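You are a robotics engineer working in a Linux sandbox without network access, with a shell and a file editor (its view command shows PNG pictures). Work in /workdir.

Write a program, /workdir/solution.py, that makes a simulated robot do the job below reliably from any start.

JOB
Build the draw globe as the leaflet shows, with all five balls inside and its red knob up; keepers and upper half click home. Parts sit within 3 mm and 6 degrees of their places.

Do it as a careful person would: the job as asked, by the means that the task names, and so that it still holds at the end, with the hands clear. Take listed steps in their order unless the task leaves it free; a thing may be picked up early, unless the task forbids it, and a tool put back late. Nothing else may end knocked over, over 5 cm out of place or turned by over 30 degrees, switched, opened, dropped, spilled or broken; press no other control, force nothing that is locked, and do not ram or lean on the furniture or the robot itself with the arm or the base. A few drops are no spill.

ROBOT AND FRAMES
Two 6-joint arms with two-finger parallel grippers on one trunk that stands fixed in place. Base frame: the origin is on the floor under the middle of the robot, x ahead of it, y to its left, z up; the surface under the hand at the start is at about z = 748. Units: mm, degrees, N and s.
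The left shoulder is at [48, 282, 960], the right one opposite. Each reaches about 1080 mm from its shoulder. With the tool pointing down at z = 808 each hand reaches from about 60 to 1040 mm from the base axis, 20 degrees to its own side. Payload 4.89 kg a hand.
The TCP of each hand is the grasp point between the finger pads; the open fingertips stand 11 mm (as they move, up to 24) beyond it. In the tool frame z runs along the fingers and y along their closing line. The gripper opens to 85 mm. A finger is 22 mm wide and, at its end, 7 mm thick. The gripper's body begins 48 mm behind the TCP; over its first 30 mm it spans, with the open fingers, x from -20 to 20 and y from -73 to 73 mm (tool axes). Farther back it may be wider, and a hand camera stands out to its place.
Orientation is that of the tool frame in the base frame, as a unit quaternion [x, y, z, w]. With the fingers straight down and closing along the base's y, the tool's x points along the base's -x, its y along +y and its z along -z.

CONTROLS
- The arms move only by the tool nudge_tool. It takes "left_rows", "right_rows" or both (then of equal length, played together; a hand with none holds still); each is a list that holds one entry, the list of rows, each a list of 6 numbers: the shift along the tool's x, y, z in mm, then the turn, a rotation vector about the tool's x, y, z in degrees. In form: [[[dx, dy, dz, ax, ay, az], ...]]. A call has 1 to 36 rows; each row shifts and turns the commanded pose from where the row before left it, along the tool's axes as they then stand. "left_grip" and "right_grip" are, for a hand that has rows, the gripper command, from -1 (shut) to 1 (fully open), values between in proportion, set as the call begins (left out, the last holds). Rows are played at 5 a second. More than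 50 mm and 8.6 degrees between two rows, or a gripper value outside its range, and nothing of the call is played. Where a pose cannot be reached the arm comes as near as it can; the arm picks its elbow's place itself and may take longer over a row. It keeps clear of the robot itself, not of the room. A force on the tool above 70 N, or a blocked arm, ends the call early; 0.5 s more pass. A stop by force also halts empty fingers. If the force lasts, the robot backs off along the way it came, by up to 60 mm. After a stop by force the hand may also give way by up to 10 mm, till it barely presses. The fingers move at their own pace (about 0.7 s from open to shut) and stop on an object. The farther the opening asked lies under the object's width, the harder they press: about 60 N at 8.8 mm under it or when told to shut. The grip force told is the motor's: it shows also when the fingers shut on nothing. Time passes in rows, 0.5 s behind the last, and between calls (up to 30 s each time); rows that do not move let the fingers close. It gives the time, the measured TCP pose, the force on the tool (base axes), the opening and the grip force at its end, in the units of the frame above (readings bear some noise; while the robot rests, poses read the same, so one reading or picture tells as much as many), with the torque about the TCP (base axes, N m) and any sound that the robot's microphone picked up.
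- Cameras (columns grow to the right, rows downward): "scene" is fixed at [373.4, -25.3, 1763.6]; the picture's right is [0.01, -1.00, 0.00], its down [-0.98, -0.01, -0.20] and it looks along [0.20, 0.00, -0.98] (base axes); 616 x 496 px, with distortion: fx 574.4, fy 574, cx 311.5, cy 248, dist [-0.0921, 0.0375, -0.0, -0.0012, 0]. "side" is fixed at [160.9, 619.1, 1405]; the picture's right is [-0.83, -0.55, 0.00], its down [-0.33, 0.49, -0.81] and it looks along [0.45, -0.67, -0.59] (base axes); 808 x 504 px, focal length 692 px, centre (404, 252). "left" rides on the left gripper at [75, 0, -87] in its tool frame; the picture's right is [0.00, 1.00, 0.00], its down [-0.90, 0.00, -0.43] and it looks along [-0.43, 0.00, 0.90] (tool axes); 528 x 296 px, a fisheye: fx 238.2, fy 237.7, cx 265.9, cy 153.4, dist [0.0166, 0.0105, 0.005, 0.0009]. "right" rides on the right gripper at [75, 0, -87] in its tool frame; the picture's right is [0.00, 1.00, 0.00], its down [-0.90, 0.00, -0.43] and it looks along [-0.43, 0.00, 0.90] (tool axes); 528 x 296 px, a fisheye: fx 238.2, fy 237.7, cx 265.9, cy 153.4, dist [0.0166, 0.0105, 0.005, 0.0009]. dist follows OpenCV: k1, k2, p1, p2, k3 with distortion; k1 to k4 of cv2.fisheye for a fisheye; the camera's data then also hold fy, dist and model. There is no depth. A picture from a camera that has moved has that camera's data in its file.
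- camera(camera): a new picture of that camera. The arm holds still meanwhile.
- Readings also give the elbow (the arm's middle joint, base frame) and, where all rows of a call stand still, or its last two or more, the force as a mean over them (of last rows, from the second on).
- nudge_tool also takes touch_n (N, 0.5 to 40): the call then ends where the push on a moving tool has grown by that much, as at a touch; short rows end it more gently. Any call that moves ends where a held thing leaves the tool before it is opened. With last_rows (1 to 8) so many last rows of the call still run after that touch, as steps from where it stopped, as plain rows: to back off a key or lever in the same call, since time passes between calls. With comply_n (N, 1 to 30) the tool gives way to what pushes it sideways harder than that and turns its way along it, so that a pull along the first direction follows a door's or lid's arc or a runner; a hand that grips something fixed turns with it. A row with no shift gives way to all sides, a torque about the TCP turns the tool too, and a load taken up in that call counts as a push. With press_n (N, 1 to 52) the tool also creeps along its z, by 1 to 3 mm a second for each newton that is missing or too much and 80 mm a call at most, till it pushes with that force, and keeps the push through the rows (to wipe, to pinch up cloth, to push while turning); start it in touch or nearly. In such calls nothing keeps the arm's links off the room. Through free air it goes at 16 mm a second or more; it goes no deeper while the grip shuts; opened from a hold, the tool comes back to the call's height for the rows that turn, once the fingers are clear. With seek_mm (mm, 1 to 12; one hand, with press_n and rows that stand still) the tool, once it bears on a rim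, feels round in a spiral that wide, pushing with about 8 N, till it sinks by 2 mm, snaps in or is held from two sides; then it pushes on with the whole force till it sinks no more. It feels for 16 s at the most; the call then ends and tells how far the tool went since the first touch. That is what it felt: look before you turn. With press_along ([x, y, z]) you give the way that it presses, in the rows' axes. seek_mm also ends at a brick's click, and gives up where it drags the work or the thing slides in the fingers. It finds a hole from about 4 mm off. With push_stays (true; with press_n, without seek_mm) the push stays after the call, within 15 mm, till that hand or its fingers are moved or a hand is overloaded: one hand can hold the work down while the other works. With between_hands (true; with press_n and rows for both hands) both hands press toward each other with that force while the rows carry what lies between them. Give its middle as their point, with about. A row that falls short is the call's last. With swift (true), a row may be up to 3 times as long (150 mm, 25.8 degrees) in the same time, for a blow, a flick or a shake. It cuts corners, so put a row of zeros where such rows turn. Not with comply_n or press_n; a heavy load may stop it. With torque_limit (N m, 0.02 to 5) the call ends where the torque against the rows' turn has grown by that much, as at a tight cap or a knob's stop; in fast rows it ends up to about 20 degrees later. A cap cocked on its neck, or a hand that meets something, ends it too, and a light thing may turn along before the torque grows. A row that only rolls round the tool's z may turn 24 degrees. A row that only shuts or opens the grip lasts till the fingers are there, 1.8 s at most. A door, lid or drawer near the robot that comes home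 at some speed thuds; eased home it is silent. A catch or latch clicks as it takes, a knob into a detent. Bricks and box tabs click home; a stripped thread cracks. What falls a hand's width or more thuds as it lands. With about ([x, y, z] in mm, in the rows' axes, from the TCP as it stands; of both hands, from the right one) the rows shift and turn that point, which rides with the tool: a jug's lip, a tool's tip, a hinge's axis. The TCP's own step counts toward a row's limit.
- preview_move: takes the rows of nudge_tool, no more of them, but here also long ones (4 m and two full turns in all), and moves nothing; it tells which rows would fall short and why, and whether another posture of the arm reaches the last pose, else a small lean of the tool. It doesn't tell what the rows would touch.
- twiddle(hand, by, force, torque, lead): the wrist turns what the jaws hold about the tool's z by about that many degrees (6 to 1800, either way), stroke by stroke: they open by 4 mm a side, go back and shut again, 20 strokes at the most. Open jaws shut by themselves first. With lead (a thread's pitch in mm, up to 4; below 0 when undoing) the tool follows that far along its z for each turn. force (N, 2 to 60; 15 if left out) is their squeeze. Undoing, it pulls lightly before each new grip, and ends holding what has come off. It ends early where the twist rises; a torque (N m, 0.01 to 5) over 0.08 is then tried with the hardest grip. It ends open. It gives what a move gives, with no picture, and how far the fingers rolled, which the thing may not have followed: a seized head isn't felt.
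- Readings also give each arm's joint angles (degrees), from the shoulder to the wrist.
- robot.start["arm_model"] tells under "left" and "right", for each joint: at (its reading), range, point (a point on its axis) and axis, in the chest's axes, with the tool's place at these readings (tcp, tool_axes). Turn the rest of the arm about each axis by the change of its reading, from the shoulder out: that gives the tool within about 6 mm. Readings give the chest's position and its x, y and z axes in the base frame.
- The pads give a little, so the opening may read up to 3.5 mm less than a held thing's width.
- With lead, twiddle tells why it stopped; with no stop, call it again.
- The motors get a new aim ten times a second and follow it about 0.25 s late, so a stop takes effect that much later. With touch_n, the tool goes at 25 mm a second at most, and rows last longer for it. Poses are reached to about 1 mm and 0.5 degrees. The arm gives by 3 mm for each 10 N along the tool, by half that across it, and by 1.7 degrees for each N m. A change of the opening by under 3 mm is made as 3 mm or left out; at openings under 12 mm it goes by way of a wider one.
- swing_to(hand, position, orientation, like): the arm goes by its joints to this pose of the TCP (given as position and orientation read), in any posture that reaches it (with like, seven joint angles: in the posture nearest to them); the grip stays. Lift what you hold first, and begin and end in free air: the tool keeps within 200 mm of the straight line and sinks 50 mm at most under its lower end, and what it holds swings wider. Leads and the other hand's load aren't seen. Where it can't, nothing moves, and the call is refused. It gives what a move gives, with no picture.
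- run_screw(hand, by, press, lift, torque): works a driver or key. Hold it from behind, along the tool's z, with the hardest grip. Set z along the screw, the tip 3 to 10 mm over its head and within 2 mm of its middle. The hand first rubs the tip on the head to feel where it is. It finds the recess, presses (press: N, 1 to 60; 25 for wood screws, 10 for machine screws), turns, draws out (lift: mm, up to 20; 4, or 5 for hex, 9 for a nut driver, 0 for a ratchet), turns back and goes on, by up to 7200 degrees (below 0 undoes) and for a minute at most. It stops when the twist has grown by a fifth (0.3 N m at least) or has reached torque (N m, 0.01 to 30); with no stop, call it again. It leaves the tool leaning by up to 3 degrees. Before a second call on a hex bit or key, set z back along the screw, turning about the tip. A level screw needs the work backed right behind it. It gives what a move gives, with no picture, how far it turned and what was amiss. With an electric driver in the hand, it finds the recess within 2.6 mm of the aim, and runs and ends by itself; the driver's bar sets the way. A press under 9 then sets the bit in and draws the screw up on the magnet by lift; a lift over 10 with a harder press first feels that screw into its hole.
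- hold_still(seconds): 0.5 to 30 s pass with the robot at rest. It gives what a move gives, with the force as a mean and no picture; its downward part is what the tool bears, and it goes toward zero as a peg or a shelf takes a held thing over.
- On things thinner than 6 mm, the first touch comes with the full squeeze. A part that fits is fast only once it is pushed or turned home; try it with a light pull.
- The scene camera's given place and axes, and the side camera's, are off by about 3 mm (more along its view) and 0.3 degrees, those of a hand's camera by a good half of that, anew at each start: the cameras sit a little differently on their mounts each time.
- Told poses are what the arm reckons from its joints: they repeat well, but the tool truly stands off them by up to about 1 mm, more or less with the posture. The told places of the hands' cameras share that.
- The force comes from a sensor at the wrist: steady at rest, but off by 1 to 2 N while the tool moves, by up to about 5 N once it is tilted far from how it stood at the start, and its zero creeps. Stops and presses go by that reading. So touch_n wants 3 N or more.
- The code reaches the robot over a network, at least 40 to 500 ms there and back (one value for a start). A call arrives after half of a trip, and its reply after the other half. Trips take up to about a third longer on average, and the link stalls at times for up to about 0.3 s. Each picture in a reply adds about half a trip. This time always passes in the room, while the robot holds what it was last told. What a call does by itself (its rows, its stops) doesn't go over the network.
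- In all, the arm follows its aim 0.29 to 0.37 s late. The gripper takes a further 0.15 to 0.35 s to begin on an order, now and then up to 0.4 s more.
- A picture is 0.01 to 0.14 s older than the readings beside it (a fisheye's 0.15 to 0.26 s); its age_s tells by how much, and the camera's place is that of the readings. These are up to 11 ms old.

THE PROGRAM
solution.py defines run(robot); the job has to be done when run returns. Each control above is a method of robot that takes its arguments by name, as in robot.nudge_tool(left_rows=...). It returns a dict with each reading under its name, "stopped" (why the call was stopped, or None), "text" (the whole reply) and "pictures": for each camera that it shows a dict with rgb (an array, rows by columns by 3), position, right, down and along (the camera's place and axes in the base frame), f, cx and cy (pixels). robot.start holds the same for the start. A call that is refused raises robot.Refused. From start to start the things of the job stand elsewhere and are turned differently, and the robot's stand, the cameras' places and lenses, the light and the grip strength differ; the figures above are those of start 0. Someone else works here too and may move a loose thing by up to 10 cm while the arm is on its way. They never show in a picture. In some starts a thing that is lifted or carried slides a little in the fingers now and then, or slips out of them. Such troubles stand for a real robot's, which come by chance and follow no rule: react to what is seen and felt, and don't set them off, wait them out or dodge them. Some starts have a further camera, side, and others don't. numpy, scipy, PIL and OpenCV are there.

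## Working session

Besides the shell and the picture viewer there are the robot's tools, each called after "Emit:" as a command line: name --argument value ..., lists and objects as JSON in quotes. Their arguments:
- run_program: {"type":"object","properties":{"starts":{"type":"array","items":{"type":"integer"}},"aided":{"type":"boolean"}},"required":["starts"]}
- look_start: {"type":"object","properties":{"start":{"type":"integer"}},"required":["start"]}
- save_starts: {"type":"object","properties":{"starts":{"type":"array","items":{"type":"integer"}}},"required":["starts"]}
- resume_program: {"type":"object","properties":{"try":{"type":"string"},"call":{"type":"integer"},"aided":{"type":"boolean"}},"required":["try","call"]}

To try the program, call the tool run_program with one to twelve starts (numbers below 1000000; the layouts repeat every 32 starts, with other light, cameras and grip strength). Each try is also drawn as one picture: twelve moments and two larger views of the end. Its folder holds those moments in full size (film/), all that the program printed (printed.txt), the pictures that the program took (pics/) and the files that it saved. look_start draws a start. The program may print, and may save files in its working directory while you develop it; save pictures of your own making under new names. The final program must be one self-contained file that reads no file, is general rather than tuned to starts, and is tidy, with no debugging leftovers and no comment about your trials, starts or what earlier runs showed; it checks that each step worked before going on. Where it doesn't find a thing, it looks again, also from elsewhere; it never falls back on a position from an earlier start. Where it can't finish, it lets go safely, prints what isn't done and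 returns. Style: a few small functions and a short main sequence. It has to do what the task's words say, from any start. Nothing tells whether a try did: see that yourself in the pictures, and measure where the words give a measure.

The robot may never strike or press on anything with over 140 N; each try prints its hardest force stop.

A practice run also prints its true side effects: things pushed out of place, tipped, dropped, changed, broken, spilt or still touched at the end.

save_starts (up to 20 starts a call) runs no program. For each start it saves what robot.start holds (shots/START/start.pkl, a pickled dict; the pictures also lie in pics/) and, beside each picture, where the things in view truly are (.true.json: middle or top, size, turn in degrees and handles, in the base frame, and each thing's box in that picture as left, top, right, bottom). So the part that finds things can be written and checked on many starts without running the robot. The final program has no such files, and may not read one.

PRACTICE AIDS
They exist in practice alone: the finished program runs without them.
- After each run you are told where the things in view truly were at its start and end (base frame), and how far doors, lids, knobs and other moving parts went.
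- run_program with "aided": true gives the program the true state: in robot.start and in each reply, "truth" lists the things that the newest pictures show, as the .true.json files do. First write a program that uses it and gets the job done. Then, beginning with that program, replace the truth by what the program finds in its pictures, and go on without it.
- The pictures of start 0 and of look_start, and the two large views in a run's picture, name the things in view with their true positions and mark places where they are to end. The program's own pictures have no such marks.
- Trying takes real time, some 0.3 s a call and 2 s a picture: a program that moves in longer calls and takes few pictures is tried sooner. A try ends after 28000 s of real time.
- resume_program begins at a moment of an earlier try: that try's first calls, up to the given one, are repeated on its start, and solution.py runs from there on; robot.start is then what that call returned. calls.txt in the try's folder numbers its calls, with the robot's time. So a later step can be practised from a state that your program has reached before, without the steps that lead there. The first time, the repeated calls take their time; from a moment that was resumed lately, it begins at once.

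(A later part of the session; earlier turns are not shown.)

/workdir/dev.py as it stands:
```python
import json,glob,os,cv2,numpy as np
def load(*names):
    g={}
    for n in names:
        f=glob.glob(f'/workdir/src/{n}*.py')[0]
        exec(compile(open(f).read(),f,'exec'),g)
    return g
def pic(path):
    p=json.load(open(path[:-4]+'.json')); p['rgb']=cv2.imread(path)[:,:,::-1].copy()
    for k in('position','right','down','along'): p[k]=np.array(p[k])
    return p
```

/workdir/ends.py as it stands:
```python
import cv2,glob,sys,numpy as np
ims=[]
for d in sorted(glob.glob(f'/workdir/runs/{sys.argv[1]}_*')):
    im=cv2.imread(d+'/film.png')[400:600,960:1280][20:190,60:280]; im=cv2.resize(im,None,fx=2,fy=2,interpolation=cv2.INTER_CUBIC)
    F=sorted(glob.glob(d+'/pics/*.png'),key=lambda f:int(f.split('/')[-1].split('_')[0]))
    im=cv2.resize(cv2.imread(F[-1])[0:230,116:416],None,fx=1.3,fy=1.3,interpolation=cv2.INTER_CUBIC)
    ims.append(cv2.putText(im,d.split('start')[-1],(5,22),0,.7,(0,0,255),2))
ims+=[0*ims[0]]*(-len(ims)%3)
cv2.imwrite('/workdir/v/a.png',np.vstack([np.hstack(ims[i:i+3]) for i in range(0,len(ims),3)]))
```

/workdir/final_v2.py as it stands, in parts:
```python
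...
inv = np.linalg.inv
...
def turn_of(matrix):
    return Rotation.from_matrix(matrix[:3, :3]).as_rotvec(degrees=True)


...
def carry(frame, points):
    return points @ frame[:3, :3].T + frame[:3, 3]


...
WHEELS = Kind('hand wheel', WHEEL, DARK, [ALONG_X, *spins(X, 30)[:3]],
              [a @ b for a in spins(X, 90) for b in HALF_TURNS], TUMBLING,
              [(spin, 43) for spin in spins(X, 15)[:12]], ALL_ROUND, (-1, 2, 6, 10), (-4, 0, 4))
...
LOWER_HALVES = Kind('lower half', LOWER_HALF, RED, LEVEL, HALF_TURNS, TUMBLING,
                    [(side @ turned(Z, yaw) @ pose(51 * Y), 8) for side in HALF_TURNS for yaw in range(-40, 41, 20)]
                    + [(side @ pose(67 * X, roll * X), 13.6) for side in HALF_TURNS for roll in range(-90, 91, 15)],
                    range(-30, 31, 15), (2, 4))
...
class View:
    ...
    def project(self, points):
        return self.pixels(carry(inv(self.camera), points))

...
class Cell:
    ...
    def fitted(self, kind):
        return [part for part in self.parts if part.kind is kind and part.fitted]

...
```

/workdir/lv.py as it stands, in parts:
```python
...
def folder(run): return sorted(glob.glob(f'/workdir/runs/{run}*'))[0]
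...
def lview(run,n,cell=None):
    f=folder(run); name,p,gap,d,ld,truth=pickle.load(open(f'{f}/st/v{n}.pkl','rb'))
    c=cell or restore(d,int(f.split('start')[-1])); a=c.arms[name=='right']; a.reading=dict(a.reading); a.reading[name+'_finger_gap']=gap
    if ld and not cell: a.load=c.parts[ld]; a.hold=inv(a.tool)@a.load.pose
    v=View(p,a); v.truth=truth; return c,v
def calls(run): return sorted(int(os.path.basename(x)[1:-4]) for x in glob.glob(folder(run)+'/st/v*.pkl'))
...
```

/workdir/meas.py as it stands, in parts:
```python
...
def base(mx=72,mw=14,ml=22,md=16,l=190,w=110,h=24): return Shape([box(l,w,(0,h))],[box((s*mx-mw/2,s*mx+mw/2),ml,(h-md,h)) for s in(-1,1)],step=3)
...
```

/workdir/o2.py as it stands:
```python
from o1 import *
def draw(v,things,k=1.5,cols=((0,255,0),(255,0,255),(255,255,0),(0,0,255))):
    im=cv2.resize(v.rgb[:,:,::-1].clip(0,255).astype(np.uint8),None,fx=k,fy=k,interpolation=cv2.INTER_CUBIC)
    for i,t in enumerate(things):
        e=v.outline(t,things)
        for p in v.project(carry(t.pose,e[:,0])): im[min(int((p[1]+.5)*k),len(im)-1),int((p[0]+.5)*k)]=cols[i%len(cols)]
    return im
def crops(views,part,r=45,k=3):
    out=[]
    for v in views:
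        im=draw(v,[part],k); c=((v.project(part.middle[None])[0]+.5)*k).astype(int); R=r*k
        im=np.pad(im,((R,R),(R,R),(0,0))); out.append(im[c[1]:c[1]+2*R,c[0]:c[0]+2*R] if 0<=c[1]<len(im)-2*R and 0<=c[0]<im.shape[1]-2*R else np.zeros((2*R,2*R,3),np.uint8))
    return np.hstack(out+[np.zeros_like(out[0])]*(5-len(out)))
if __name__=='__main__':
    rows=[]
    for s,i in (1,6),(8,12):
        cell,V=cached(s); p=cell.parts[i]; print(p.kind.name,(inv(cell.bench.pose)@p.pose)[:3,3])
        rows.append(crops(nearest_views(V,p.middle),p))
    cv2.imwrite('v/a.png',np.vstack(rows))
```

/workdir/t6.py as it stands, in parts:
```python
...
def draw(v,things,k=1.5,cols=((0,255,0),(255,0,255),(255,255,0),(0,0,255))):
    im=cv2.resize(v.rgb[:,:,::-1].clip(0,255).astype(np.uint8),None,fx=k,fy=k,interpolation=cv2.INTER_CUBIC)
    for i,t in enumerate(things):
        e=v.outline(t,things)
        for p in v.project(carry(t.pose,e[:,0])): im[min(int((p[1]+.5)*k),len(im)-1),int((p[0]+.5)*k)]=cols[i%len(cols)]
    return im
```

```bash
cd /workdir; python ends.py 031; cp v/a.png v/ends.png; cat > r13.py <<'E'
from lv import *
np.set_printoptions(precision=1,suppress=True,linewidth=200)
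ims=[]
for run,n in ('026_start114',244),('026_start114',256),('025_start107',None):
    if n is None:
        n=[int(l[1:].split()[0]) for l in open(folder(run)+'/log.txt') if 'NOT IN' in l][0]; n=max(c for c in calls(run) if c<n)
    c,v=lview(run,n); low=c.fitted(LOWER_HALVES)[0]; w=v.arm.load; k=5
    print(run,n,w and w.kind.name,'low rel base',(inv(c.base.pose)@low.pose)[:3,3],turn_of(inv(c.base.pose)@low.pose))
    if not w or w.kind is not WHEELS: continue
    p=v.project(carry(low.pose,np.array([[105.,0,0]])))[0]
    for things in [],[low,w]:
        im=np.pad(draw(v,things,k),((400,400),(400,400),(0,0))); x,y=(p*k+400).astype(int); ims.append(im[y-170:y+170,x-260:x+260])
cv2.imwrite('v/a.png',np.vstack([np.hstack(ims[i:i+2]) for i in range(0,len(ims),2)]))
E
python r13.py
```

```text
026_start114 244 hand wheel low rel base [  1.4   0.2 110. ] [-0.1  0.4 -0. ]
026_start114 256 hand wheel low rel base [ -5.    0.2 110. ] [0.1 0.5 0.1]
025_start107 411 upper half low rel base [ -1.4   0.2 110. ] [0.  0.3 0.1]
```

View /workdir/v/a.png

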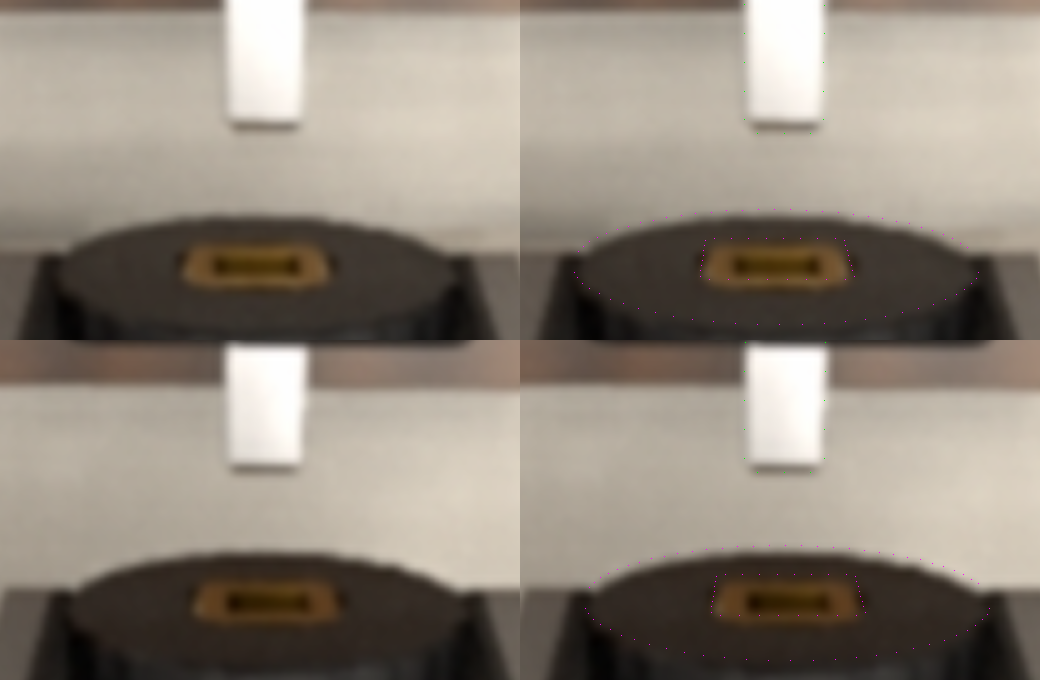

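View /workdir/v/ends.png

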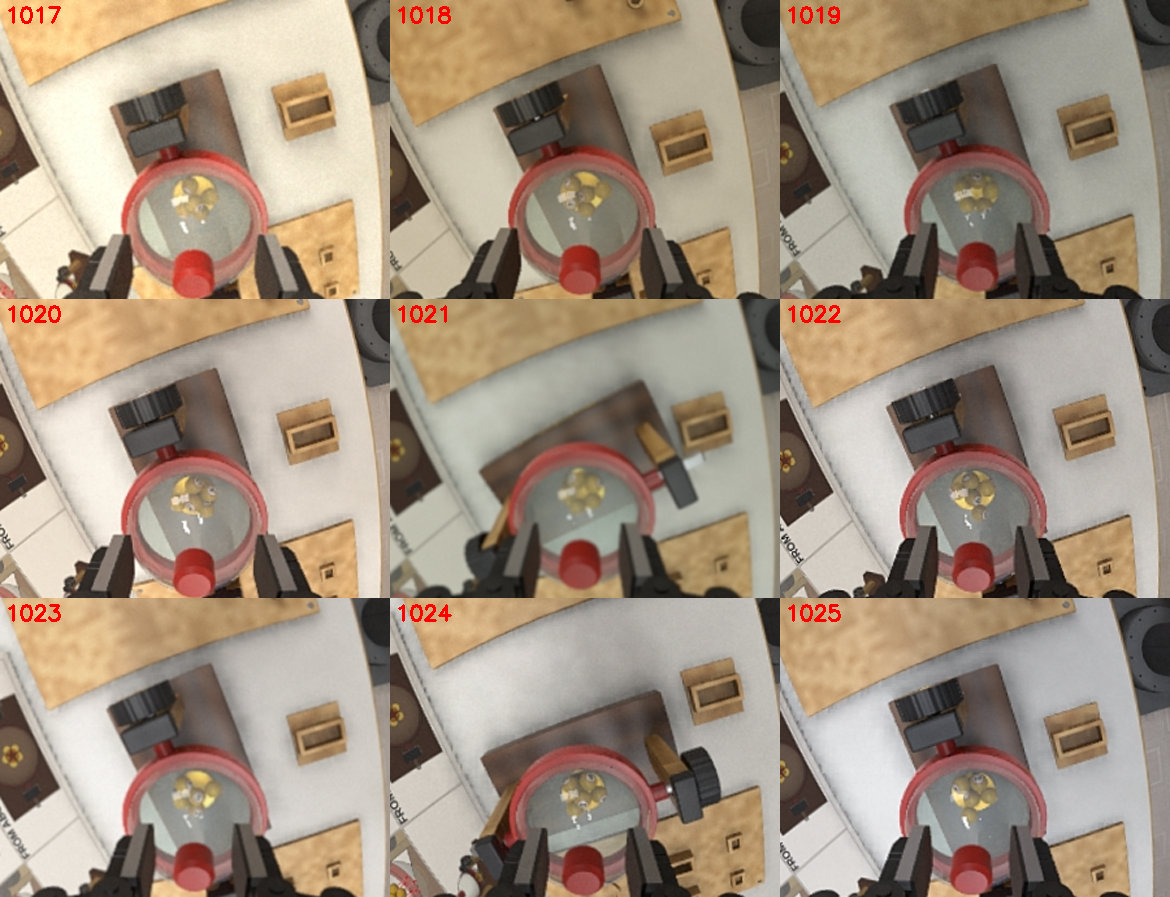

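Emit:
run_program --starts '[1026,1027,1028,1029,1030,1031,1032,1033,1034]' --aided false

```text
start 1026: the program ran to its end; ended at 1114 s after 426 calls; force stops 0; side effects: none; picture: runs/032_start1026/film.png
truly, at the start (base frame, mm): draw globe base middle [690.0, -20.0, 752.0], turned -90.0 degrees; forked upright middle [601.0, 311.0, 799.0], turned -83.0 degrees; forked upright middle [502.0, -111.0, 799.0], turned -27.0 degrees; lower globe half middle [755.0, 188.0, 779.0], turned -90.0 degrees; number ball middle [547.0, -124.0, 747.0], turned 76.0 degrees; number ball middle [736.0, -330.0, 747.0], turned -144.0 degrees; number ball middle [618.0, 61.0, 747.0], turned -158.0 degrees; number ball middle [572.0, -210.0, 755.0], turned 37.0 degrees; number ball middle [790.0, -315.0, 755.0], turned 155.0 degrees; hand wheel middle [507.0, 70.0, 761.0], turned -127.0 degrees; axle keeper middle [807.0, -10.0, 748.0], turned -76.0 degrees; axle keeper middle [594.0, -87.0, 748.0], turned 12.0 degrees; upper globe half middle [724.0, -230.0, 785.0], turned 96.0 degrees; folded blue t-shirt middle [656.0, 458.0, 791.0], turned -90.0 degrees; folded blue t-shirt middle [658.0, 465.0, 771.0], turned -89.0 degrees; folded blue t-shirt middle [646.0, 459.0, 750.0], turned -91.0 degrees
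truly, at the end (base frame, mm): draw globe base middle [690.0, -20.0, 752.0], turned -90.0 degrees; forked upright middle [690.0, 53.0, 805.0], turned -90.0 degrees; forked upright middle [690.0, -93.0, 805.0], turned -90.0 degrees; lower globe half middle [690.0, -19.0, 825.0], turned -90.0 degrees; number ball middle [703.0, -16.0, 813.0], turned 98.0 degrees; number ball middle [680.0, -14.0, 813.0], turned -168.0 degrees; number ball middle [692.0, -6.0, 813.0], turned -113.0 degrees; number ball middle [682.0, -29.0, 813.0], turned -55.0 degrees; number ball middle [697.0, -30.0, 813.0], turned -34.0 degrees; hand wheel middle [691.0, -111.0, 850.0], turned 90.0 degrees; axle keeper middle [690.0, 53.0, 867.0], turned 90.0 degrees; axle keeper middle [690.0, -93.0, 867.0], turned -90.0 degrees; upper globe half middle [691.0, -19.0, 888.0], turned 121.0 degrees; thumb nut middle [560.0, -505.0, 756.0], turned -90.0 degrees; folded blue t-shirt middle [656.0, 458.0, 791.0], turned -90.0 degrees; bridge bar middle [560.0, -675.0, 754.0], turned -90.0 degrees
keeper: it slipped out of the fingers
The draw globe is built.

start 1027: the program ran to its end; ended at 1397 s after 504 calls; force stops 0; side effects: none; picture: runs/032_start1027/film.png
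truly, at the start (base frame, mm): draw globe base middle [707.0, 14.0, 752.0], turned -8.0 degrees; forked upright middle [666.0, 366.0, 799.0], turned -96.0 degrees; forked upright middle [555.0, -38.0, 799.0], turned -163.0 degrees; lower globe half middle [755.0, 238.0, 779.0], turned -90.0 degrees; number ball middle [691.0, -273.0, 747.0], turned -33.0 degrees; number ball middle [597.0, -11.0, 747.0], turned -174.0 degrees; number ball middle [616.0, -207.0, 763.0], turned 179.0 degrees; number ball middle [521.0, 128.0, 747.0], turned 127.0 degrees; number ball middle [563.0, -219.0, 755.0], turned -9.0 degrees; hand wheel middle [503.0, -134.0, 761.0], turned -165.0 degrees; axle keeper middle [569.0, 362.0, 748.0], turned 70.0 degrees; axle keeper middle [507.0, 78.0, 748.0], turned -107.0 degrees; upper globe half middle [711.0, -187.0, 785.0], turned 176.0 degrees; batter funnel middle [755.0, -415.0, 800.0], turned -90.0 degrees; drip catcher middle [630.0, -380.0, 761.0], turned -90.0 degrees; thumb nut middle [560.0, -380.0, 756.0], turned -90.0 degrees
truly, at the end (base frame, mm): draw globe base middle [701.0, 15.0, 752.0], turned -8.0 degrees; forked upright middle [628.0, 24.0, 805.0], turned 172.0 degrees; forked upright middle [773.0, 5.0, 805.0], turned 172.0 degrees; lower globe half middle [701.0, 15.0, 825.0], turned 172.0 degrees; number ball middle [714.0, 12.0, 813.0], turned 169.0 degrees; number ball middle [692.0, 23.0, 813.0], turned -171.0 degrees; number ball middle [707.0, 26.0, 813.0], turned -134.0 degrees; number ball middle [690.0, 9.0, 813.0], turned -10.0 degrees; number ball middle [703.0, 2.0, 813.0], turned 21.0 degrees; hand wheel middle [792.0, 2.0, 850.0], turned -8.0 degrees; axle keeper middle [629.0, 24.0, 867.0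], turned 172.0 degrees; axle keeper middle [773.0, 5.0, 867.0], turned 172.0 degrees; upper globe half middle [701.0, 13.0, 888.0], turned 161.0 degrees; folded blue t-shirt middle [656.0, 508.0, 791.0], turned -90.0 degrees; bridge bar middle [560.0, -625.0, 754.0], turned -90.0 degrees; thumb nut middle [560.0, -455.0, 756.0], turned -90.0 degrees
hand wheel: it slid in the fingers
The draw globe is built.

start 1028: the program ran to its end; ended at 1042 s after 385 calls; force stops 0; side effects: none; picture: runs/032_start1028/film.png
truly, at the start (base frame, mm): draw globe base middle [723.0, 79.0, 752.0], turned -13.0 degrees; forked upright middle [561.0, 410.0, 799.0], turned -10.0 degrees; forked upright middle [669.0, 303.0, 807.0], turned 31.0 degrees; lower globe half middle [755.0, 288.0, 779.0], turned -90.0 degrees; number ball middle [604.0, -101.0, 755.0], turned -48.0 degrees; number ball middle [787.0, -233.0, 747.0], turned 150.0 degrees; number ball middle [667.0, -178.0, 755.0], turned 165.0 degrees; number ball middle [574.0, 117.0, 747.0], turned 162.0 degrees; number ball middle [527.0, -14.0, 747.0], turned 58.0 degrees; hand wheel middle [519.0, 136.0, 761.0], turned 134.0 degrees; axle keeper middle [610.0, 313.0, 756.0], turned 6.0 degrees; axle keeper middle [675.0, 207.0, 756.0], turned -71.0 degrees; upper globe half middle [746.0, -139.0, 785.0], turned -89.0 degrees; batter funnel middle [755.0, -365.0, 800.0], turned -90.0 degrees; drip catcher middle [630.0, -330.0, 761.0], turned -90.0 degrees; thumb nut middle [560.0, -330.0, 756.0], turned -90.0 degrees
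truly, at the end (base frame, mm): draw globe base middle [722.0, 80.0, 752.0], turned -13.0 degrees; forked upright middle [651.0, 97.0, 805.0], turned 167.0 degrees; forked upright middle [793.0, 63.0, 805.0], turned -13.0 degrees; lower globe half middle [721.0, 80.0, 825.0], turned 167.0 degrees; number ball middle [726.0, 92.0, 813.0], turned -144.0 degrees; number ball middle [710.0, 73.0, 813.0], turned -102.0 degrees; number ball middle [712.0, 88.0, 813.0], turned 39.0 degrees; number ball middle [724.0, 68.0, 813.0], turned -106.0 degrees; number ball middle [734.0, 79.0, 813.0], turned 25.0 degrees; hand wheel middle [811.0, 58.0, 850.0], turned 167.0 degrees; axle keeper middle [793.0, 63.0, 867.0], turned 167.0 degrees; axle keeper middle [651.0, 97.0, 867.0], turned 167.0 degrees; upper globe half middle [720.0, 79.0, 888.0], turned -65.0 degrees; folded blue t-shirt middle [656.0, 558.0, 791.0], turned -90.0 degrees; bridge bar middle [560.0, -575.0, 754.0], turned -90.0 degrees; folded blue t-shirt middle [658.0, 565.0, 771.0], turned -89.0 degrees
The draw globe is built.

start 1029: the program ran to its end; ended at 1186 s after 459 calls; force stops 0; side effects: none; picture: runs/032_start1029/film.png
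truly, at the start (base frame, mm): draw globe base middle [690.0, -70.0, 752.0], turned -90.0 degrees; forked upright middle [634.0, 79.0, 807.0], turned 93.0 degrees; forked upright middle [586.0, -136.0, 799.0], turned -51.0 degrees; lower globe half middle [755.0, 138.0, 779.0], turned -90.0 degrees; number ball middle [618.0, 139.0, 755.0], turned -169.0 degrees; number ball middle [598.0, -415.0, 747.0], turned -4.0 degrees; number ball middle [591.0, -17.0, 747.0], turned 62.0 degrees; number ball middle [496.0, -119.0, 747.0], turned 139.0 degrees; number ball middle [488.0, -250.0, 747.0], turned 162.0 degrees; hand wheel middle [656.0, 258.0, 761.0], turned 66.0 degrees; axle keeper middle [534.0, 245.0, 748.0], turned 76.0 degrees; axle keeper middle [574.0, 96.0, 756.0], turned -89.0 degrees; upper globe half middle [682.0, -279.0, 785.0], turned -91.0 degrees; folded blue t-shirt middle [656.0, 408.0, 791.0], turned -90.0 degrees; folded blue t-shirt middle [658.0, 415.0, 771.0], turned -89.0 degrees; folded blue t-shirt middle [646.0, 409.0, 750.0], turned -91.0 degrees
truly, at the end (base frame, mm): draw globe base middle [691.0, -70.0, 752.0], turned -90.0 degrees; forked upright middle [691.0, 3.0, 805.0], turned 90.0 degrees; forked upright middle [691.0, -143.0, 805.0], turned -90.0 degrees; lower globe half middle [691.0, -70.0, 825.0], turned -90.0 degrees; number ball middle [678.0, -69.0, 812.0], turned 25.0 degrees; number ball middle [687.0, -57.0, 813.0], turned 72.0 degrees; number ball middle [692.0, -70.0, 820.0], turned -32.0 degrees; number ball middle [687.0, -82.0, 813.0], turned -138.0 degrees; number ball middle [704.0, -74.0, 813.0], turned 74.0 degrees; hand wheel middle [691.0, -161.0, 850.0], turned -90.0 degrees; axle keeper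 middle [691.0, 3.0, 867.0], turned 91.0 degrees; axle keeper middle [691.0, -143.0, 867.0], turned 90.0 degrees; upper globe half middle [689.0, -70.0, 887.0], turned -103.0 degrees; thumb nut middle [560.0, -555.0, 756.0], turned -90.0 degrees; thumb nut middle [560.0, -480.0, 756.0], turned -90.0 degrees; folded blue t-shirt middle [656.0, 408.0, 791.0], turned -90.0 degrees
The draw globe is built.

start 1030: the program ran to its end; ended at 1136 s after 431 calls; force stops 0; side effects: none; picture: runs/032_start1030/film.png
truly, at the start (base frame, mm): draw globe base middle [710.0, 77.0, 752.0], turned -87.0 degrees; forked upright middle [802.0, 111.0, 799.0], turned -180.0 degrees; forked upright middle [617.0, 165.0, 799.0], turned 169.0 degrees; lower globe half middle [755.0, 288.0, 779.0], turned -90.0 degrees; number ball middle [578.0, 193.0, 747.0], turned -138.0 degrees; number ball middle [498.0, 92.0, 747.0], turned -167.0 degrees; number ball middle [531.0, -106.0, 755.0], turned -4.0 degrees; number ball middle [800.0, 59.0, 747.0], turned 156.0 degrees; number ball middle [588.0, -35.0, 747.0], turned 90.0 degrees; hand wheel middle [516.0, 166.0, 761.0], turned 17.0 degrees; axle keeper middle [598.0, 262.0, 756.0], turned 26.0 degrees; axle keeper middle [536.0, 366.0, 756.0], turned 65.0 degrees; upper globe half middle [637.0, -163.0, 785.0], turned 154.0 degrees; folded blue t-shirt middle [656.0, 558.0, 791.0], turned -90.0 degrees; folded blue t-shirt middle [658.0, 565.0, 771.0], turned -89.0 degrees; folded blue t-shirt middle [646.0, 559.0, 750.0], turned -91.0 degrees
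truly, at the end (base frame, mm): draw globe base middle [710.0, 77.0, 752.0], turned -87.0 degrees; forked upright middle [714.0, 4.0, 805.0], turned -88.0 degrees; forked upright middle [708.0, 150.0, 805.0], turned -88.0 degrees; lower globe half middle [711.0, 79.0, 825.0], turned -88.0 degrees; number ball middle [714.0, 91.0, 813.0], turned -168.0 degrees; number ball middle [714.0, 66.0, 813.0], turned -136.0 degrees; number ball middle [699.0, 86.0, 813.0], turned 56.0 degrees; number ball middle [700.0, 71.0, 813.0], turned 149.0 degrees; number ball middle [722.0, 79.0, 813.0], turned 70.0 degrees; hand wheel middle [714.0, -12.0, 850.0], turned -88.0 degrees; axle keeper middle [714.0, 4.0, 867.0], turned 92.0 degrees; axle keeper middle [708.0, 150.0, 867.0], turned 92.0 degrees; upper globe half middle [710.0, 79.0, 888.0], turned 172.0 degrees; folded blue t-shirt middle [656.0, 558.0, 791.0], turned -90.0 degrees; bridge bar middle [560.0, -575.0, 754.0], turned -90.0 degrees; folded blue t-shirt middle [658.0, 565.0, 771.0], turned -89.0 degrees
The draw globe is built.

start 1031: the program ran to its end; ended at 1242 s after 490 calls; force stops 0; side effects: none; picture: runs/032_start1031/film.png
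truly, at the start (base frame, mm): draw globe base middle [690.0, -20.0, 752.0], turned -90.0 degrees; forked upright middle [505.0, 48.0, 799.0], turned -166.0 degrees; forked upright middle [788.0, -34.0, 799.0], turned 95.0 degrees; lower globe half middle [755.0, 188.0, 779.0], turned -90.0 degrees; number ball middle [487.0, -46.0, 747.0], turned -117.0 degrees; number ball middle [740.0, -176.0, 755.0], turned 160.0 degrees; number ball middle [565.0, -98.0, 747.0], turned 131.0 degrees; number ball middle [818.0, -118.0, 747.0], turned -118.0 degrees; number ball middle [661.0, -176.0, 755.0], turned 98.0 degrees; hand wheel middle [575.0, 61.0, 761.0], turned -99.0 degrees; axle keeper middle [603.0, 152.0, 756.0], turned -135.0 degrees; axle keeper middle [600.0, 302.0, 748.0], turned -85.0 degrees; upper globe half middle [630.0, -273.0, 785.0], turned 25.0 degrees; batter funnel middle [755.0, -465.0, 800.0], turned -90.0 degrees; drip catcher middle [630.0, -430.0, 761.0], turned -90.0 degrees; thumb nut middle [560.0, -430.0, 756.0], turned -90.0 degrees
truly, at the end (base frame, mm): draw globe base middle [687.0, -21.0, 752.0], turned -91.0 degrees; forked upright middle [689.0, 52.0, 805.0], turned -91.0 degrees; forked upright middle [686.0, -94.0, 805.0], turned 89.0 degrees; lower globe half middle [686.0, -20.0, 825.0], turned -91.0 degrees; number ball middle [686.0, -20.0, 820.0], turned -85.0 degrees; number ball middle [699.0, -20.0, 812.0], turned 151.0 degrees; number ball middle [689.0, -8.0, 813.0], turned -143.0 degrees; number ball middle [673.0, -25.0, 813.0], turned 14.0 degrees; number ball middle [691.0, -33.0, 813.0], turned 10.0 degrees; hand wheel middle [685.0, -112.0, 850.0], turned -90.0 degrees; axle keeper middle [689.0,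 52.0, 867.0], turned 89.0 degrees; axle keeper middle [686.0, -94.0, 867.0], turned -91.0 degrees; upper globe half middle [689.0, -20.0, 887.0], turned 57.0 degrees; thumb nut middle [560.0, -505.0, 756.0], turned -90.0 degrees; folded blue t-shirt middle [656.0, 458.0, 791.0], turned -90.0 degrees; bridge bar middle [560.0, -675.0, 754.0], turned -90.0 degrees
upright: it slid in the fingers
upright: it slid in the fingers
The draw globe is built.

start 1032: the program ran to its end; ended at 1124 s after 428 calls; force stops 0; side effects: none; picture: runs/032_start1032/film.png
truly, at the start (base frame, mm): draw globe base middle [690.0, 30.0, 752.0], turned -90.0 degrees; forked upright middle [654.0, 187.0, 807.0], turned 34.0 degrees; forked upright middle [594.0, 105.0, 799.0], turned 130.0 degrees; lower globe half middle [755.0, 238.0, 779.0], turned -90.0 degrees; number ball middle [588.0, -62.0, 747.0], turned -112.0 degrees; number ball middle [539.0, 113.0, 747.0], turned 35.0 degrees; number ball middle [497.0, -295.0, 747.0], turned 155.0 degrees; number ball middle [806.0, -16.0, 747.0], turned 38.0 degrees; number ball middle [506.0, -252.0, 747.0], turned 122.0 degrees; hand wheel middle [803.0, -49.0, 761.0], turned 87.0 degrees; axle keeper middle [507.0, -36.0, 748.0], turned 47.0 degrees; axle keeper middle [556.0, -73.0, 750.0], turned 62.0 degrees; upper globe half middle [720.0, -210.0, 785.0], turned 129.0 degrees; thumb nut middle [560.0, -380.0, 756.0], turned -90.0 degrees; drip catcher middle [630.0, -380.0, 761.0], turned -90.0 degrees; folded blue t-shirt middle [656.0, 508.0, 791.0], turned -90.0 degrees
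truly, at the end (base frame, mm): draw globe base middle [690.0, 30.0, 752.0], turned -90.0 degrees; forked upright middle [690.0, 103.0, 805.0], turned 90.0 degrees; forked upright middle [690.0, -43.0, 805.0], turned 90.0 degrees; lower globe half middle [690.0, 31.0, 825.0], turned -90.0 degrees; number ball middle [701.0, 29.0, 813.0], turned -179.0 degrees; number ball middle [696.0, 43.0, 813.0], turned -135.0 degrees; number ball middle [678.0, 26.0, 813.0], turned 124.0 degrees; number ball middle [691.0, 18.0, 813.0], turned 27.0 degrees; number ball middle [681.0, 40.0, 813.0], turned 57.0 degrees; hand wheel middle [691.0, -63.0, 850.0], turned 90.0 degrees; axle keeper middle [690.0, -43.0, 867.0], turned -90.0 degrees; axle keeper middle [690.0, 104.0, 867.0], turned 90.0 degrees; upper globe half middle [691.0, 31.0, 888.0], turned 167.0 degrees; folded blue t-shirt middle [656.0, 508.0, 791.0], turned -90.0 degrees; bridge bar middle [560.0, -625.0, 754.0], turned -90.0 degrees; thumb nut middle [560.0, -455.0, 756.0], turned -90.0 degrees
The draw globe is built.

start 1033: the program ran to its end; ended at 1234 s after 444 calls; force stops 0; side effects: none; picture: runs/032_start1033/film.png
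truly, at the start (base frame, mm): draw globe base middle [590.0, 30.0, 752.0], turned -90.0 degrees; forked upright middle [681.0, 46.0, 799.0], turned 134.0 degrees; forked upright middle [473.0, 109.0, 799.0], turned 153.0 degrees; lower globe half middle [655.0, 238.0, 779.0], turned -90.0 degrees; number ball middle [456.0, 7.0, 751.0], turned -124.0 degrees; number ball middle [396.0, 7.0, 747.0], turned -113.0 degrees; number ball middle [719.0, -30.0, 747.0], turned -52.0 degrees; number ball middle [549.0, -289.0, 747.0], turned -102.0 degrees; number ball middle [421.0, -277.0, 747.0], turned -30.0 degrees; hand wheel middle [434.0, -52.0, 761.0], turned -103.0 degrees; axle keeper middle [762.0, 287.0, 748.0], turned 157.0 degrees; axle keeper middle [422.0, 224.0, 755.0], turned -180.0 degrees; upper globe half middle [583.0, -161.0, 785.0], turned -11.0 degrees; batter funnel middle [655.0, -415.0, 800.0], turned -90.0 degrees; drip catcher middle [530.0, -380.0, 761.0], turned -90.0 degrees; thumb nut middle [460.0, -380.0, 756.0], turned -90.0 degrees
truly, at the end (base frame, mm): draw globe base middle [590.0, 30.0, 752.0], turned -90.0 degrees; forked upright middle [590.0, -43.0, 805.0], turned 90.0 degrees; forked upright middle [591.0, 104.0, 805.0], turned 90.0 degrees; lower globe half middle [591.0, 32.0, 825.0], turned -90.0 degrees; number ball middle [591.0, 32.0, 820.0], turned -31.0 degrees; number ball middle [585.0, 20.0, 813.0], turned -69.0 degrees; number ball middle [581.0, 42.0, 813.0], turned 52.0 degrees; number ball middle [598.0, 44.0, 813.0], turned -137.0 degrees; number ball middle [603.0, 30.0, 813.0], turned -51.0 degrees; hand wheel middle [591.0, -60.0, 850.0], turned -90.0 degrees; axle keeper middle [590.0, -43.0,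 867.0], turned -90.0 degrees; axle keeper middle [591.0, 104.0, 867.0], turned 90.0 degrees; upper globe half middle [591.0, 32.0, 888.0], turned -25.0 degrees; folded blue t-shirt middle [556.0, 508.0, 791.0], turned -90.0 degrees; folded blue t-shirt middle [558.0, 515.0, 771.0], turned -89.0 degrees; bridge bar middle [460.0, -625.0, 754.0], turned -90.0 degrees
The draw globe is built.

start 1034: the program ran to its end; ended at 1081 s after 436 calls; force stops 0; side effects: none; picture: runs/032_start1034/film.png
truly, at the start (base frame, mm): draw globe base middle [708.0, -41.0, 752.0], turned 2.0 degrees; forked upright middle [594.0, 81.0, 807.0], turned -8.0 degrees; forked upright middle [570.0, 12.0, 799.0], turned -169.0 degrees; lower globe half middle [755.0, 138.0, 779.0], turned -90.0 degrees; number ball middle [847.0, -325.0, 747.0], turned 176.0 degrees; number ball middle [517.0, -332.0, 747.0], turned 140.0 degrees; number ball middle [532.0, -198.0, 755.0], turned 159.0 degrees; number ball middle [509.0, -239.0, 747.0], turned 63.0 degrees; number ball middle [618.0, -138.0, 747.0], turned 12.0 degrees; hand wheel middle [558.0, -143.0, 761.0], turned -19.0 degrees; axle keeper middle [519.0, 5.0, 748.0], turned 55.0 degrees; axle keeper middle [589.0, 245.0, 748.0], turned 41.0 degrees; upper globe half middle [728.0, -205.0, 785.0], turned -164.0 degrees; drip catcher middle [630.0, -480.0, 761.0], turned -90.0 degrees; thumb nut middle [560.0, -480.0, 756.0], turned -90.0 degrees; batter funnel middle [755.0, -515.0, 800.0], turned -90.0 degrees
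truly, at the end (base frame, mm): draw globe base middle [685.0, -42.0, 752.0], turned 2.0 degrees; forked upright middle [613.0, -45.0, 805.0], turned 2.0 degrees; forked upright middle [758.0, -39.0, 805.0], turned -178.0 degrees; lower globe half middle [685.0, -42.0, 825.0], turned 2.0 degrees; number ball middle [686.0, -56.0, 813.0], turned 6.0 degrees; number ball middle [698.0, -47.0, 813.0], turned 85.0 degrees; number ball middle [671.0, -43.0, 813.0], turned 76.0 degrees; number ball middle [690.0, -30.0, 813.0], turned -158.0 degrees; number ball middle [685.0, -43.0, 819.0], turned -72.0 degrees; hand wheel middle [776.0, -39.0, 850.0], turned 2.0 degrees; axle keeper middle [613.0, -45.0, 867.0], turned -178.0 degrees; axle keeper middle [758.0, -39.0, 867.0], turned -178.0 degrees; upper globe half middle [685.0, -42.0, 888.0], turned -172.0 degrees; thumb nut middle [560.0, -555.0, 756.0], turned -90.0 degrees; thumb nut middle [560.0, -480.0, 756.0], turned -90.0 degrees; folded blue t-shirt middle [656.0, 408.0, 791.0], turned -90.0 degrees
hand wheel: it does not go in
The draw globe is built.
```

```bash
cd /workdir; tail -62 runs/032_start1032/calls.txt | awk '{printf "%s:%s ", $1, substr($4,1,1)}'; echo; ls runs/032_start1032/pics/*.png | sort -t/ -k4 -n | tail -12 | xargs -n1 basename | tr '\n' ' '; echo; cat $(ls runs/032_start1032/pics/*.json | tail -1) | tr -d ' \n' | cut -c1-500; echo; sed -n 1,30p o1.py | cut -c1-200; ls v | head -50 | tr '\n' ' '
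```

```text
367:c 368:n 369:n 370:c 371:n 372:n 373:n 374:n 375:n 376:n 377:n 378:c 379:n 380:c 381:n 382:n 383:n 384:c 385:n 386:n 387:n 388:n 389:n 390:n 391:n 392:n 393:n 394:c 395:n 396:c 397:n 398:n 399:n 400:c 401:n 402:n 403:n 404:n 405:n 406:n 407:n 408:n 409:c 410:n 411:c 412:n 413:n 414:n 415:c 416:n 417:n 418:n 419:n 420:n 421:n 422:n 423:n 424:n 425:c 426:n 427:c 428:n 
417_right.png 425_right.png 427_right.png 432_left.png 442_left.png 444_left.png 449_right.png 458_right.png 460_right.png 464_left.png 475_left.png 477_left.png 
{"position":[649.9,134.9,1054.3],"right":[0.9394,0.343,0.0005],"down":[0.3087,-0.8464,0.4339],"along":[0.1493,-0.4074,-0.9009],"f":238.2,"cx":265.9,"cy":153.4,"fy":237.7,"dist":[0.0166,0.0105,0.005,0.0009],"model":"fisheye","age_s":0.198}

"""offline: saved survey sets -> bench, base, stock; caches the cell's poses in /tmp/cell{s}.pkl"""
from dev import *; from sv import *; import sys,time,types
g=load('a_','b_','c_','d_','e_','f_','g_','h_','i_'); globals().update(g)
np.set_printoptions(precision=2,suppress=True,linewidth=220)
NAME={'base':'draw globe base','upright':'forked upright','keeper':'axle keeper','hand wheel':'hand wheel','ball':'number ball','lower half':'lower globe half','upper half':'upper globe half'}
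def terr(s,p,off):
    c=p.middle; T=[t for t in common.truth(s) if t['name']==NAME[p.kind.name]]
    t=min(T,key=lambda t:length(t['centre']-c)); tilt=np.degrees(np.arccos(p.pose[2,2].clip(-1,1)))
    if p.kind is WHEELS: tilt=np.degrees(np.arcsin(abs(p.pose[2,0].clip(-1,1))))
    return c-off-t['centre'],tilt-t['tilt'],t
def make(s):
    robot=types.SimpleNamespace(start=common.start(s)); cell=Cell(robot)
    A={a.name:a for a in cell.arms}
    return cell,[View(p,A[n]) for t,n,p,gap in log(s)]
def setup(s):
    cell,V=make(s); it=iter(V[:2]*3)
    for a in cell.arms: a.shift=a.move=lambda *a,**k:True; a.look=lambda:next(it)
    t0=time.time(); find_bench(cell); t1=time.time()
    g['survey']=lambda cell:print('SURVEY AGAIN') or []
    find_base(cell,V); t2=time.time(); take_stock(cell,V); t3=time.time()
    off=cell.bench.pose[:3,3]-[*common.bench_truth(s)[:2],740]
    bt=[t for t in common.truth(s) if t['name']=='draw globe base'][0]
    print(s,f'{t1-t0:.0f} {t2-t1:.0f} {t3-t2:.0f}s off',off,'base yaw err',((turn_of(cell.base.pose)[2]-bt['yaw']+180)%360-180).round(1),'lead',round(plate_side(cell.base,V,cell.things()),2))
    out=[]
    for p in cell.parts:
        d,dt,t=terr(s,p,off); bad=length(d)>4 and p.kind in (BALLS,KEEPERS) or length(d[:2])>4 or abs(dt)>8 and p.kind is not BALLS
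        out.append(f"{p.kind.name[:3]} {likeness(p,nearest_views(V,p.middle),cell.things())*100:.0f}"+(f" BAD{d.round(0)}{dt:.0f}" if bad else ''))
    print('    ',' | '.join(out))
    pickle.dump(dict(bench=cell.bench.pose,around=[t.pose for t in cell.around],parts=[(p.kind.name,p.pose) for p in cell.parts],arms=[(a.mount,a.offset) for a in cell.arms]),open(f'/tmp/cell{s}.pkl',
def cached(s):
a.jpg a.png b.jpg b.png c.jpg ends.png g00_base.png g01_base.png g02_base.png g03_base.png g04_lower.png g05_lower.png g06_lower.png g07_lower.png g08_keeper.png g09_keeper.png g10_keeper.png g11_keeper.png g12_keeper.png g13_tray.png g14_tray.png g15_tray.png g16_upright.png g17_upright.png g18_upright.png g19_upright.png g20_upright.png g21_wheel.png g22_wheel.png g23_wheel.png g24_wheel.png g25_upper.png g26_upper.png g27_upper.png g28_upper.png g29_tray2.png g30_tray2.png g31_tray2.png m.jpg m0.jpg m1.jpg m1.png m2.jpg m3.jpg mount12.pkl 
```

```bash
cd /workdir && cmp solution.py final_v2.py && echo same && ls && ls src && cat build.sh && cat ends.py && ls runs | tail -15
```

```text
same
__pycache__
build.sh
common.py
crop.py
dev.py
ed.py
ends.py
exp
final_v1.py
final_v2.py
fs.py
fz.py
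layouts.txt
lv.py
meas.py
mock.py
mont.py
o1.py
o2.py
o3.py
o4.py
o5.py
o6.py
o7.py
o8.py
o9.py
p1.py
p2.py
p3.py
p4.py
p5.py
par.sh
pics
q1.py
q2.py
q3.py
q4.py
q5.py
q6.py
q7.py
q8.py
q9.py
r1.py
r10.py
r11.py
r12.py
r13.py
r2.py
r3.py
r4.py
r5.py
r6.py
r7.py
r8.py
r9.py
resume.txt
runs
shots
sl.sh
sm.sh
solution.py
src
src_bak5
src_bak6
src_bak7
src_bak8
start0
sv.py
t1.py
t10.py
t2.py
t3.py
t4.py
t5.py
t6.py
t7.py
t8.py
t9.py
tr.py
v
a_geometry.py
b_models.py
c_vision.py
d_find.py
e_arm.py
f_plan.py
g_cell.py
h_steps.py
i_build.py
#!/bin/sh
# usage: build.sh [snippet ...]   (snippets from exp/ are appended)
cd /workdir
cat src/*.py > solution.py
for f in "$@"; do cat exp/$f.py >> solution.py; done
python -c "import ast;ast.parse(open('/workdir/solution.py').read())" && wc -l solution.py
import cv2,glob,sys,numpy as np
ims=[]
for d in sorted(glob.glob(f'/workdir/runs/{sys.argv[1]}_*')):
    im=cv2.imread(d+'/film.png')[400:600,960:1280][20:190,60:280]; im=cv2.resize(im,None,fx=2,fy=2,interpolation=cv2.INTER_CUBIC)
    F=sorted(glob.glob(d+'/pics/*.png'),key=lambda f:int(f.split('/')[-1].split('_')[0]))
    im=cv2.resize(cv2.imread(F[-1])[0:230,116:416],None,fx=1.3,fy=1.3,interpolation=cv2.INTER_CUBIC)
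    ims.append(cv2.putText(im,d.split('start')[-1],(5,22),0,.7,(0,0,255),2))
ims+=[0*ims[0]]*(-len(ims)%3)
cv2.imwrite('/workdir/v/a.png',np.vstack([np.hstack(ims[i:i+3]) for i in range(0,len(ims),3)]))
031_start1020
031_start1021
031_start1022
031_start1023
031_start1024
031_start1025
032_start1026
032_start1027
032_start1028
032_start1029
032_start1030
032_start1031
032_start1032
032_start1033
032_start1034
```

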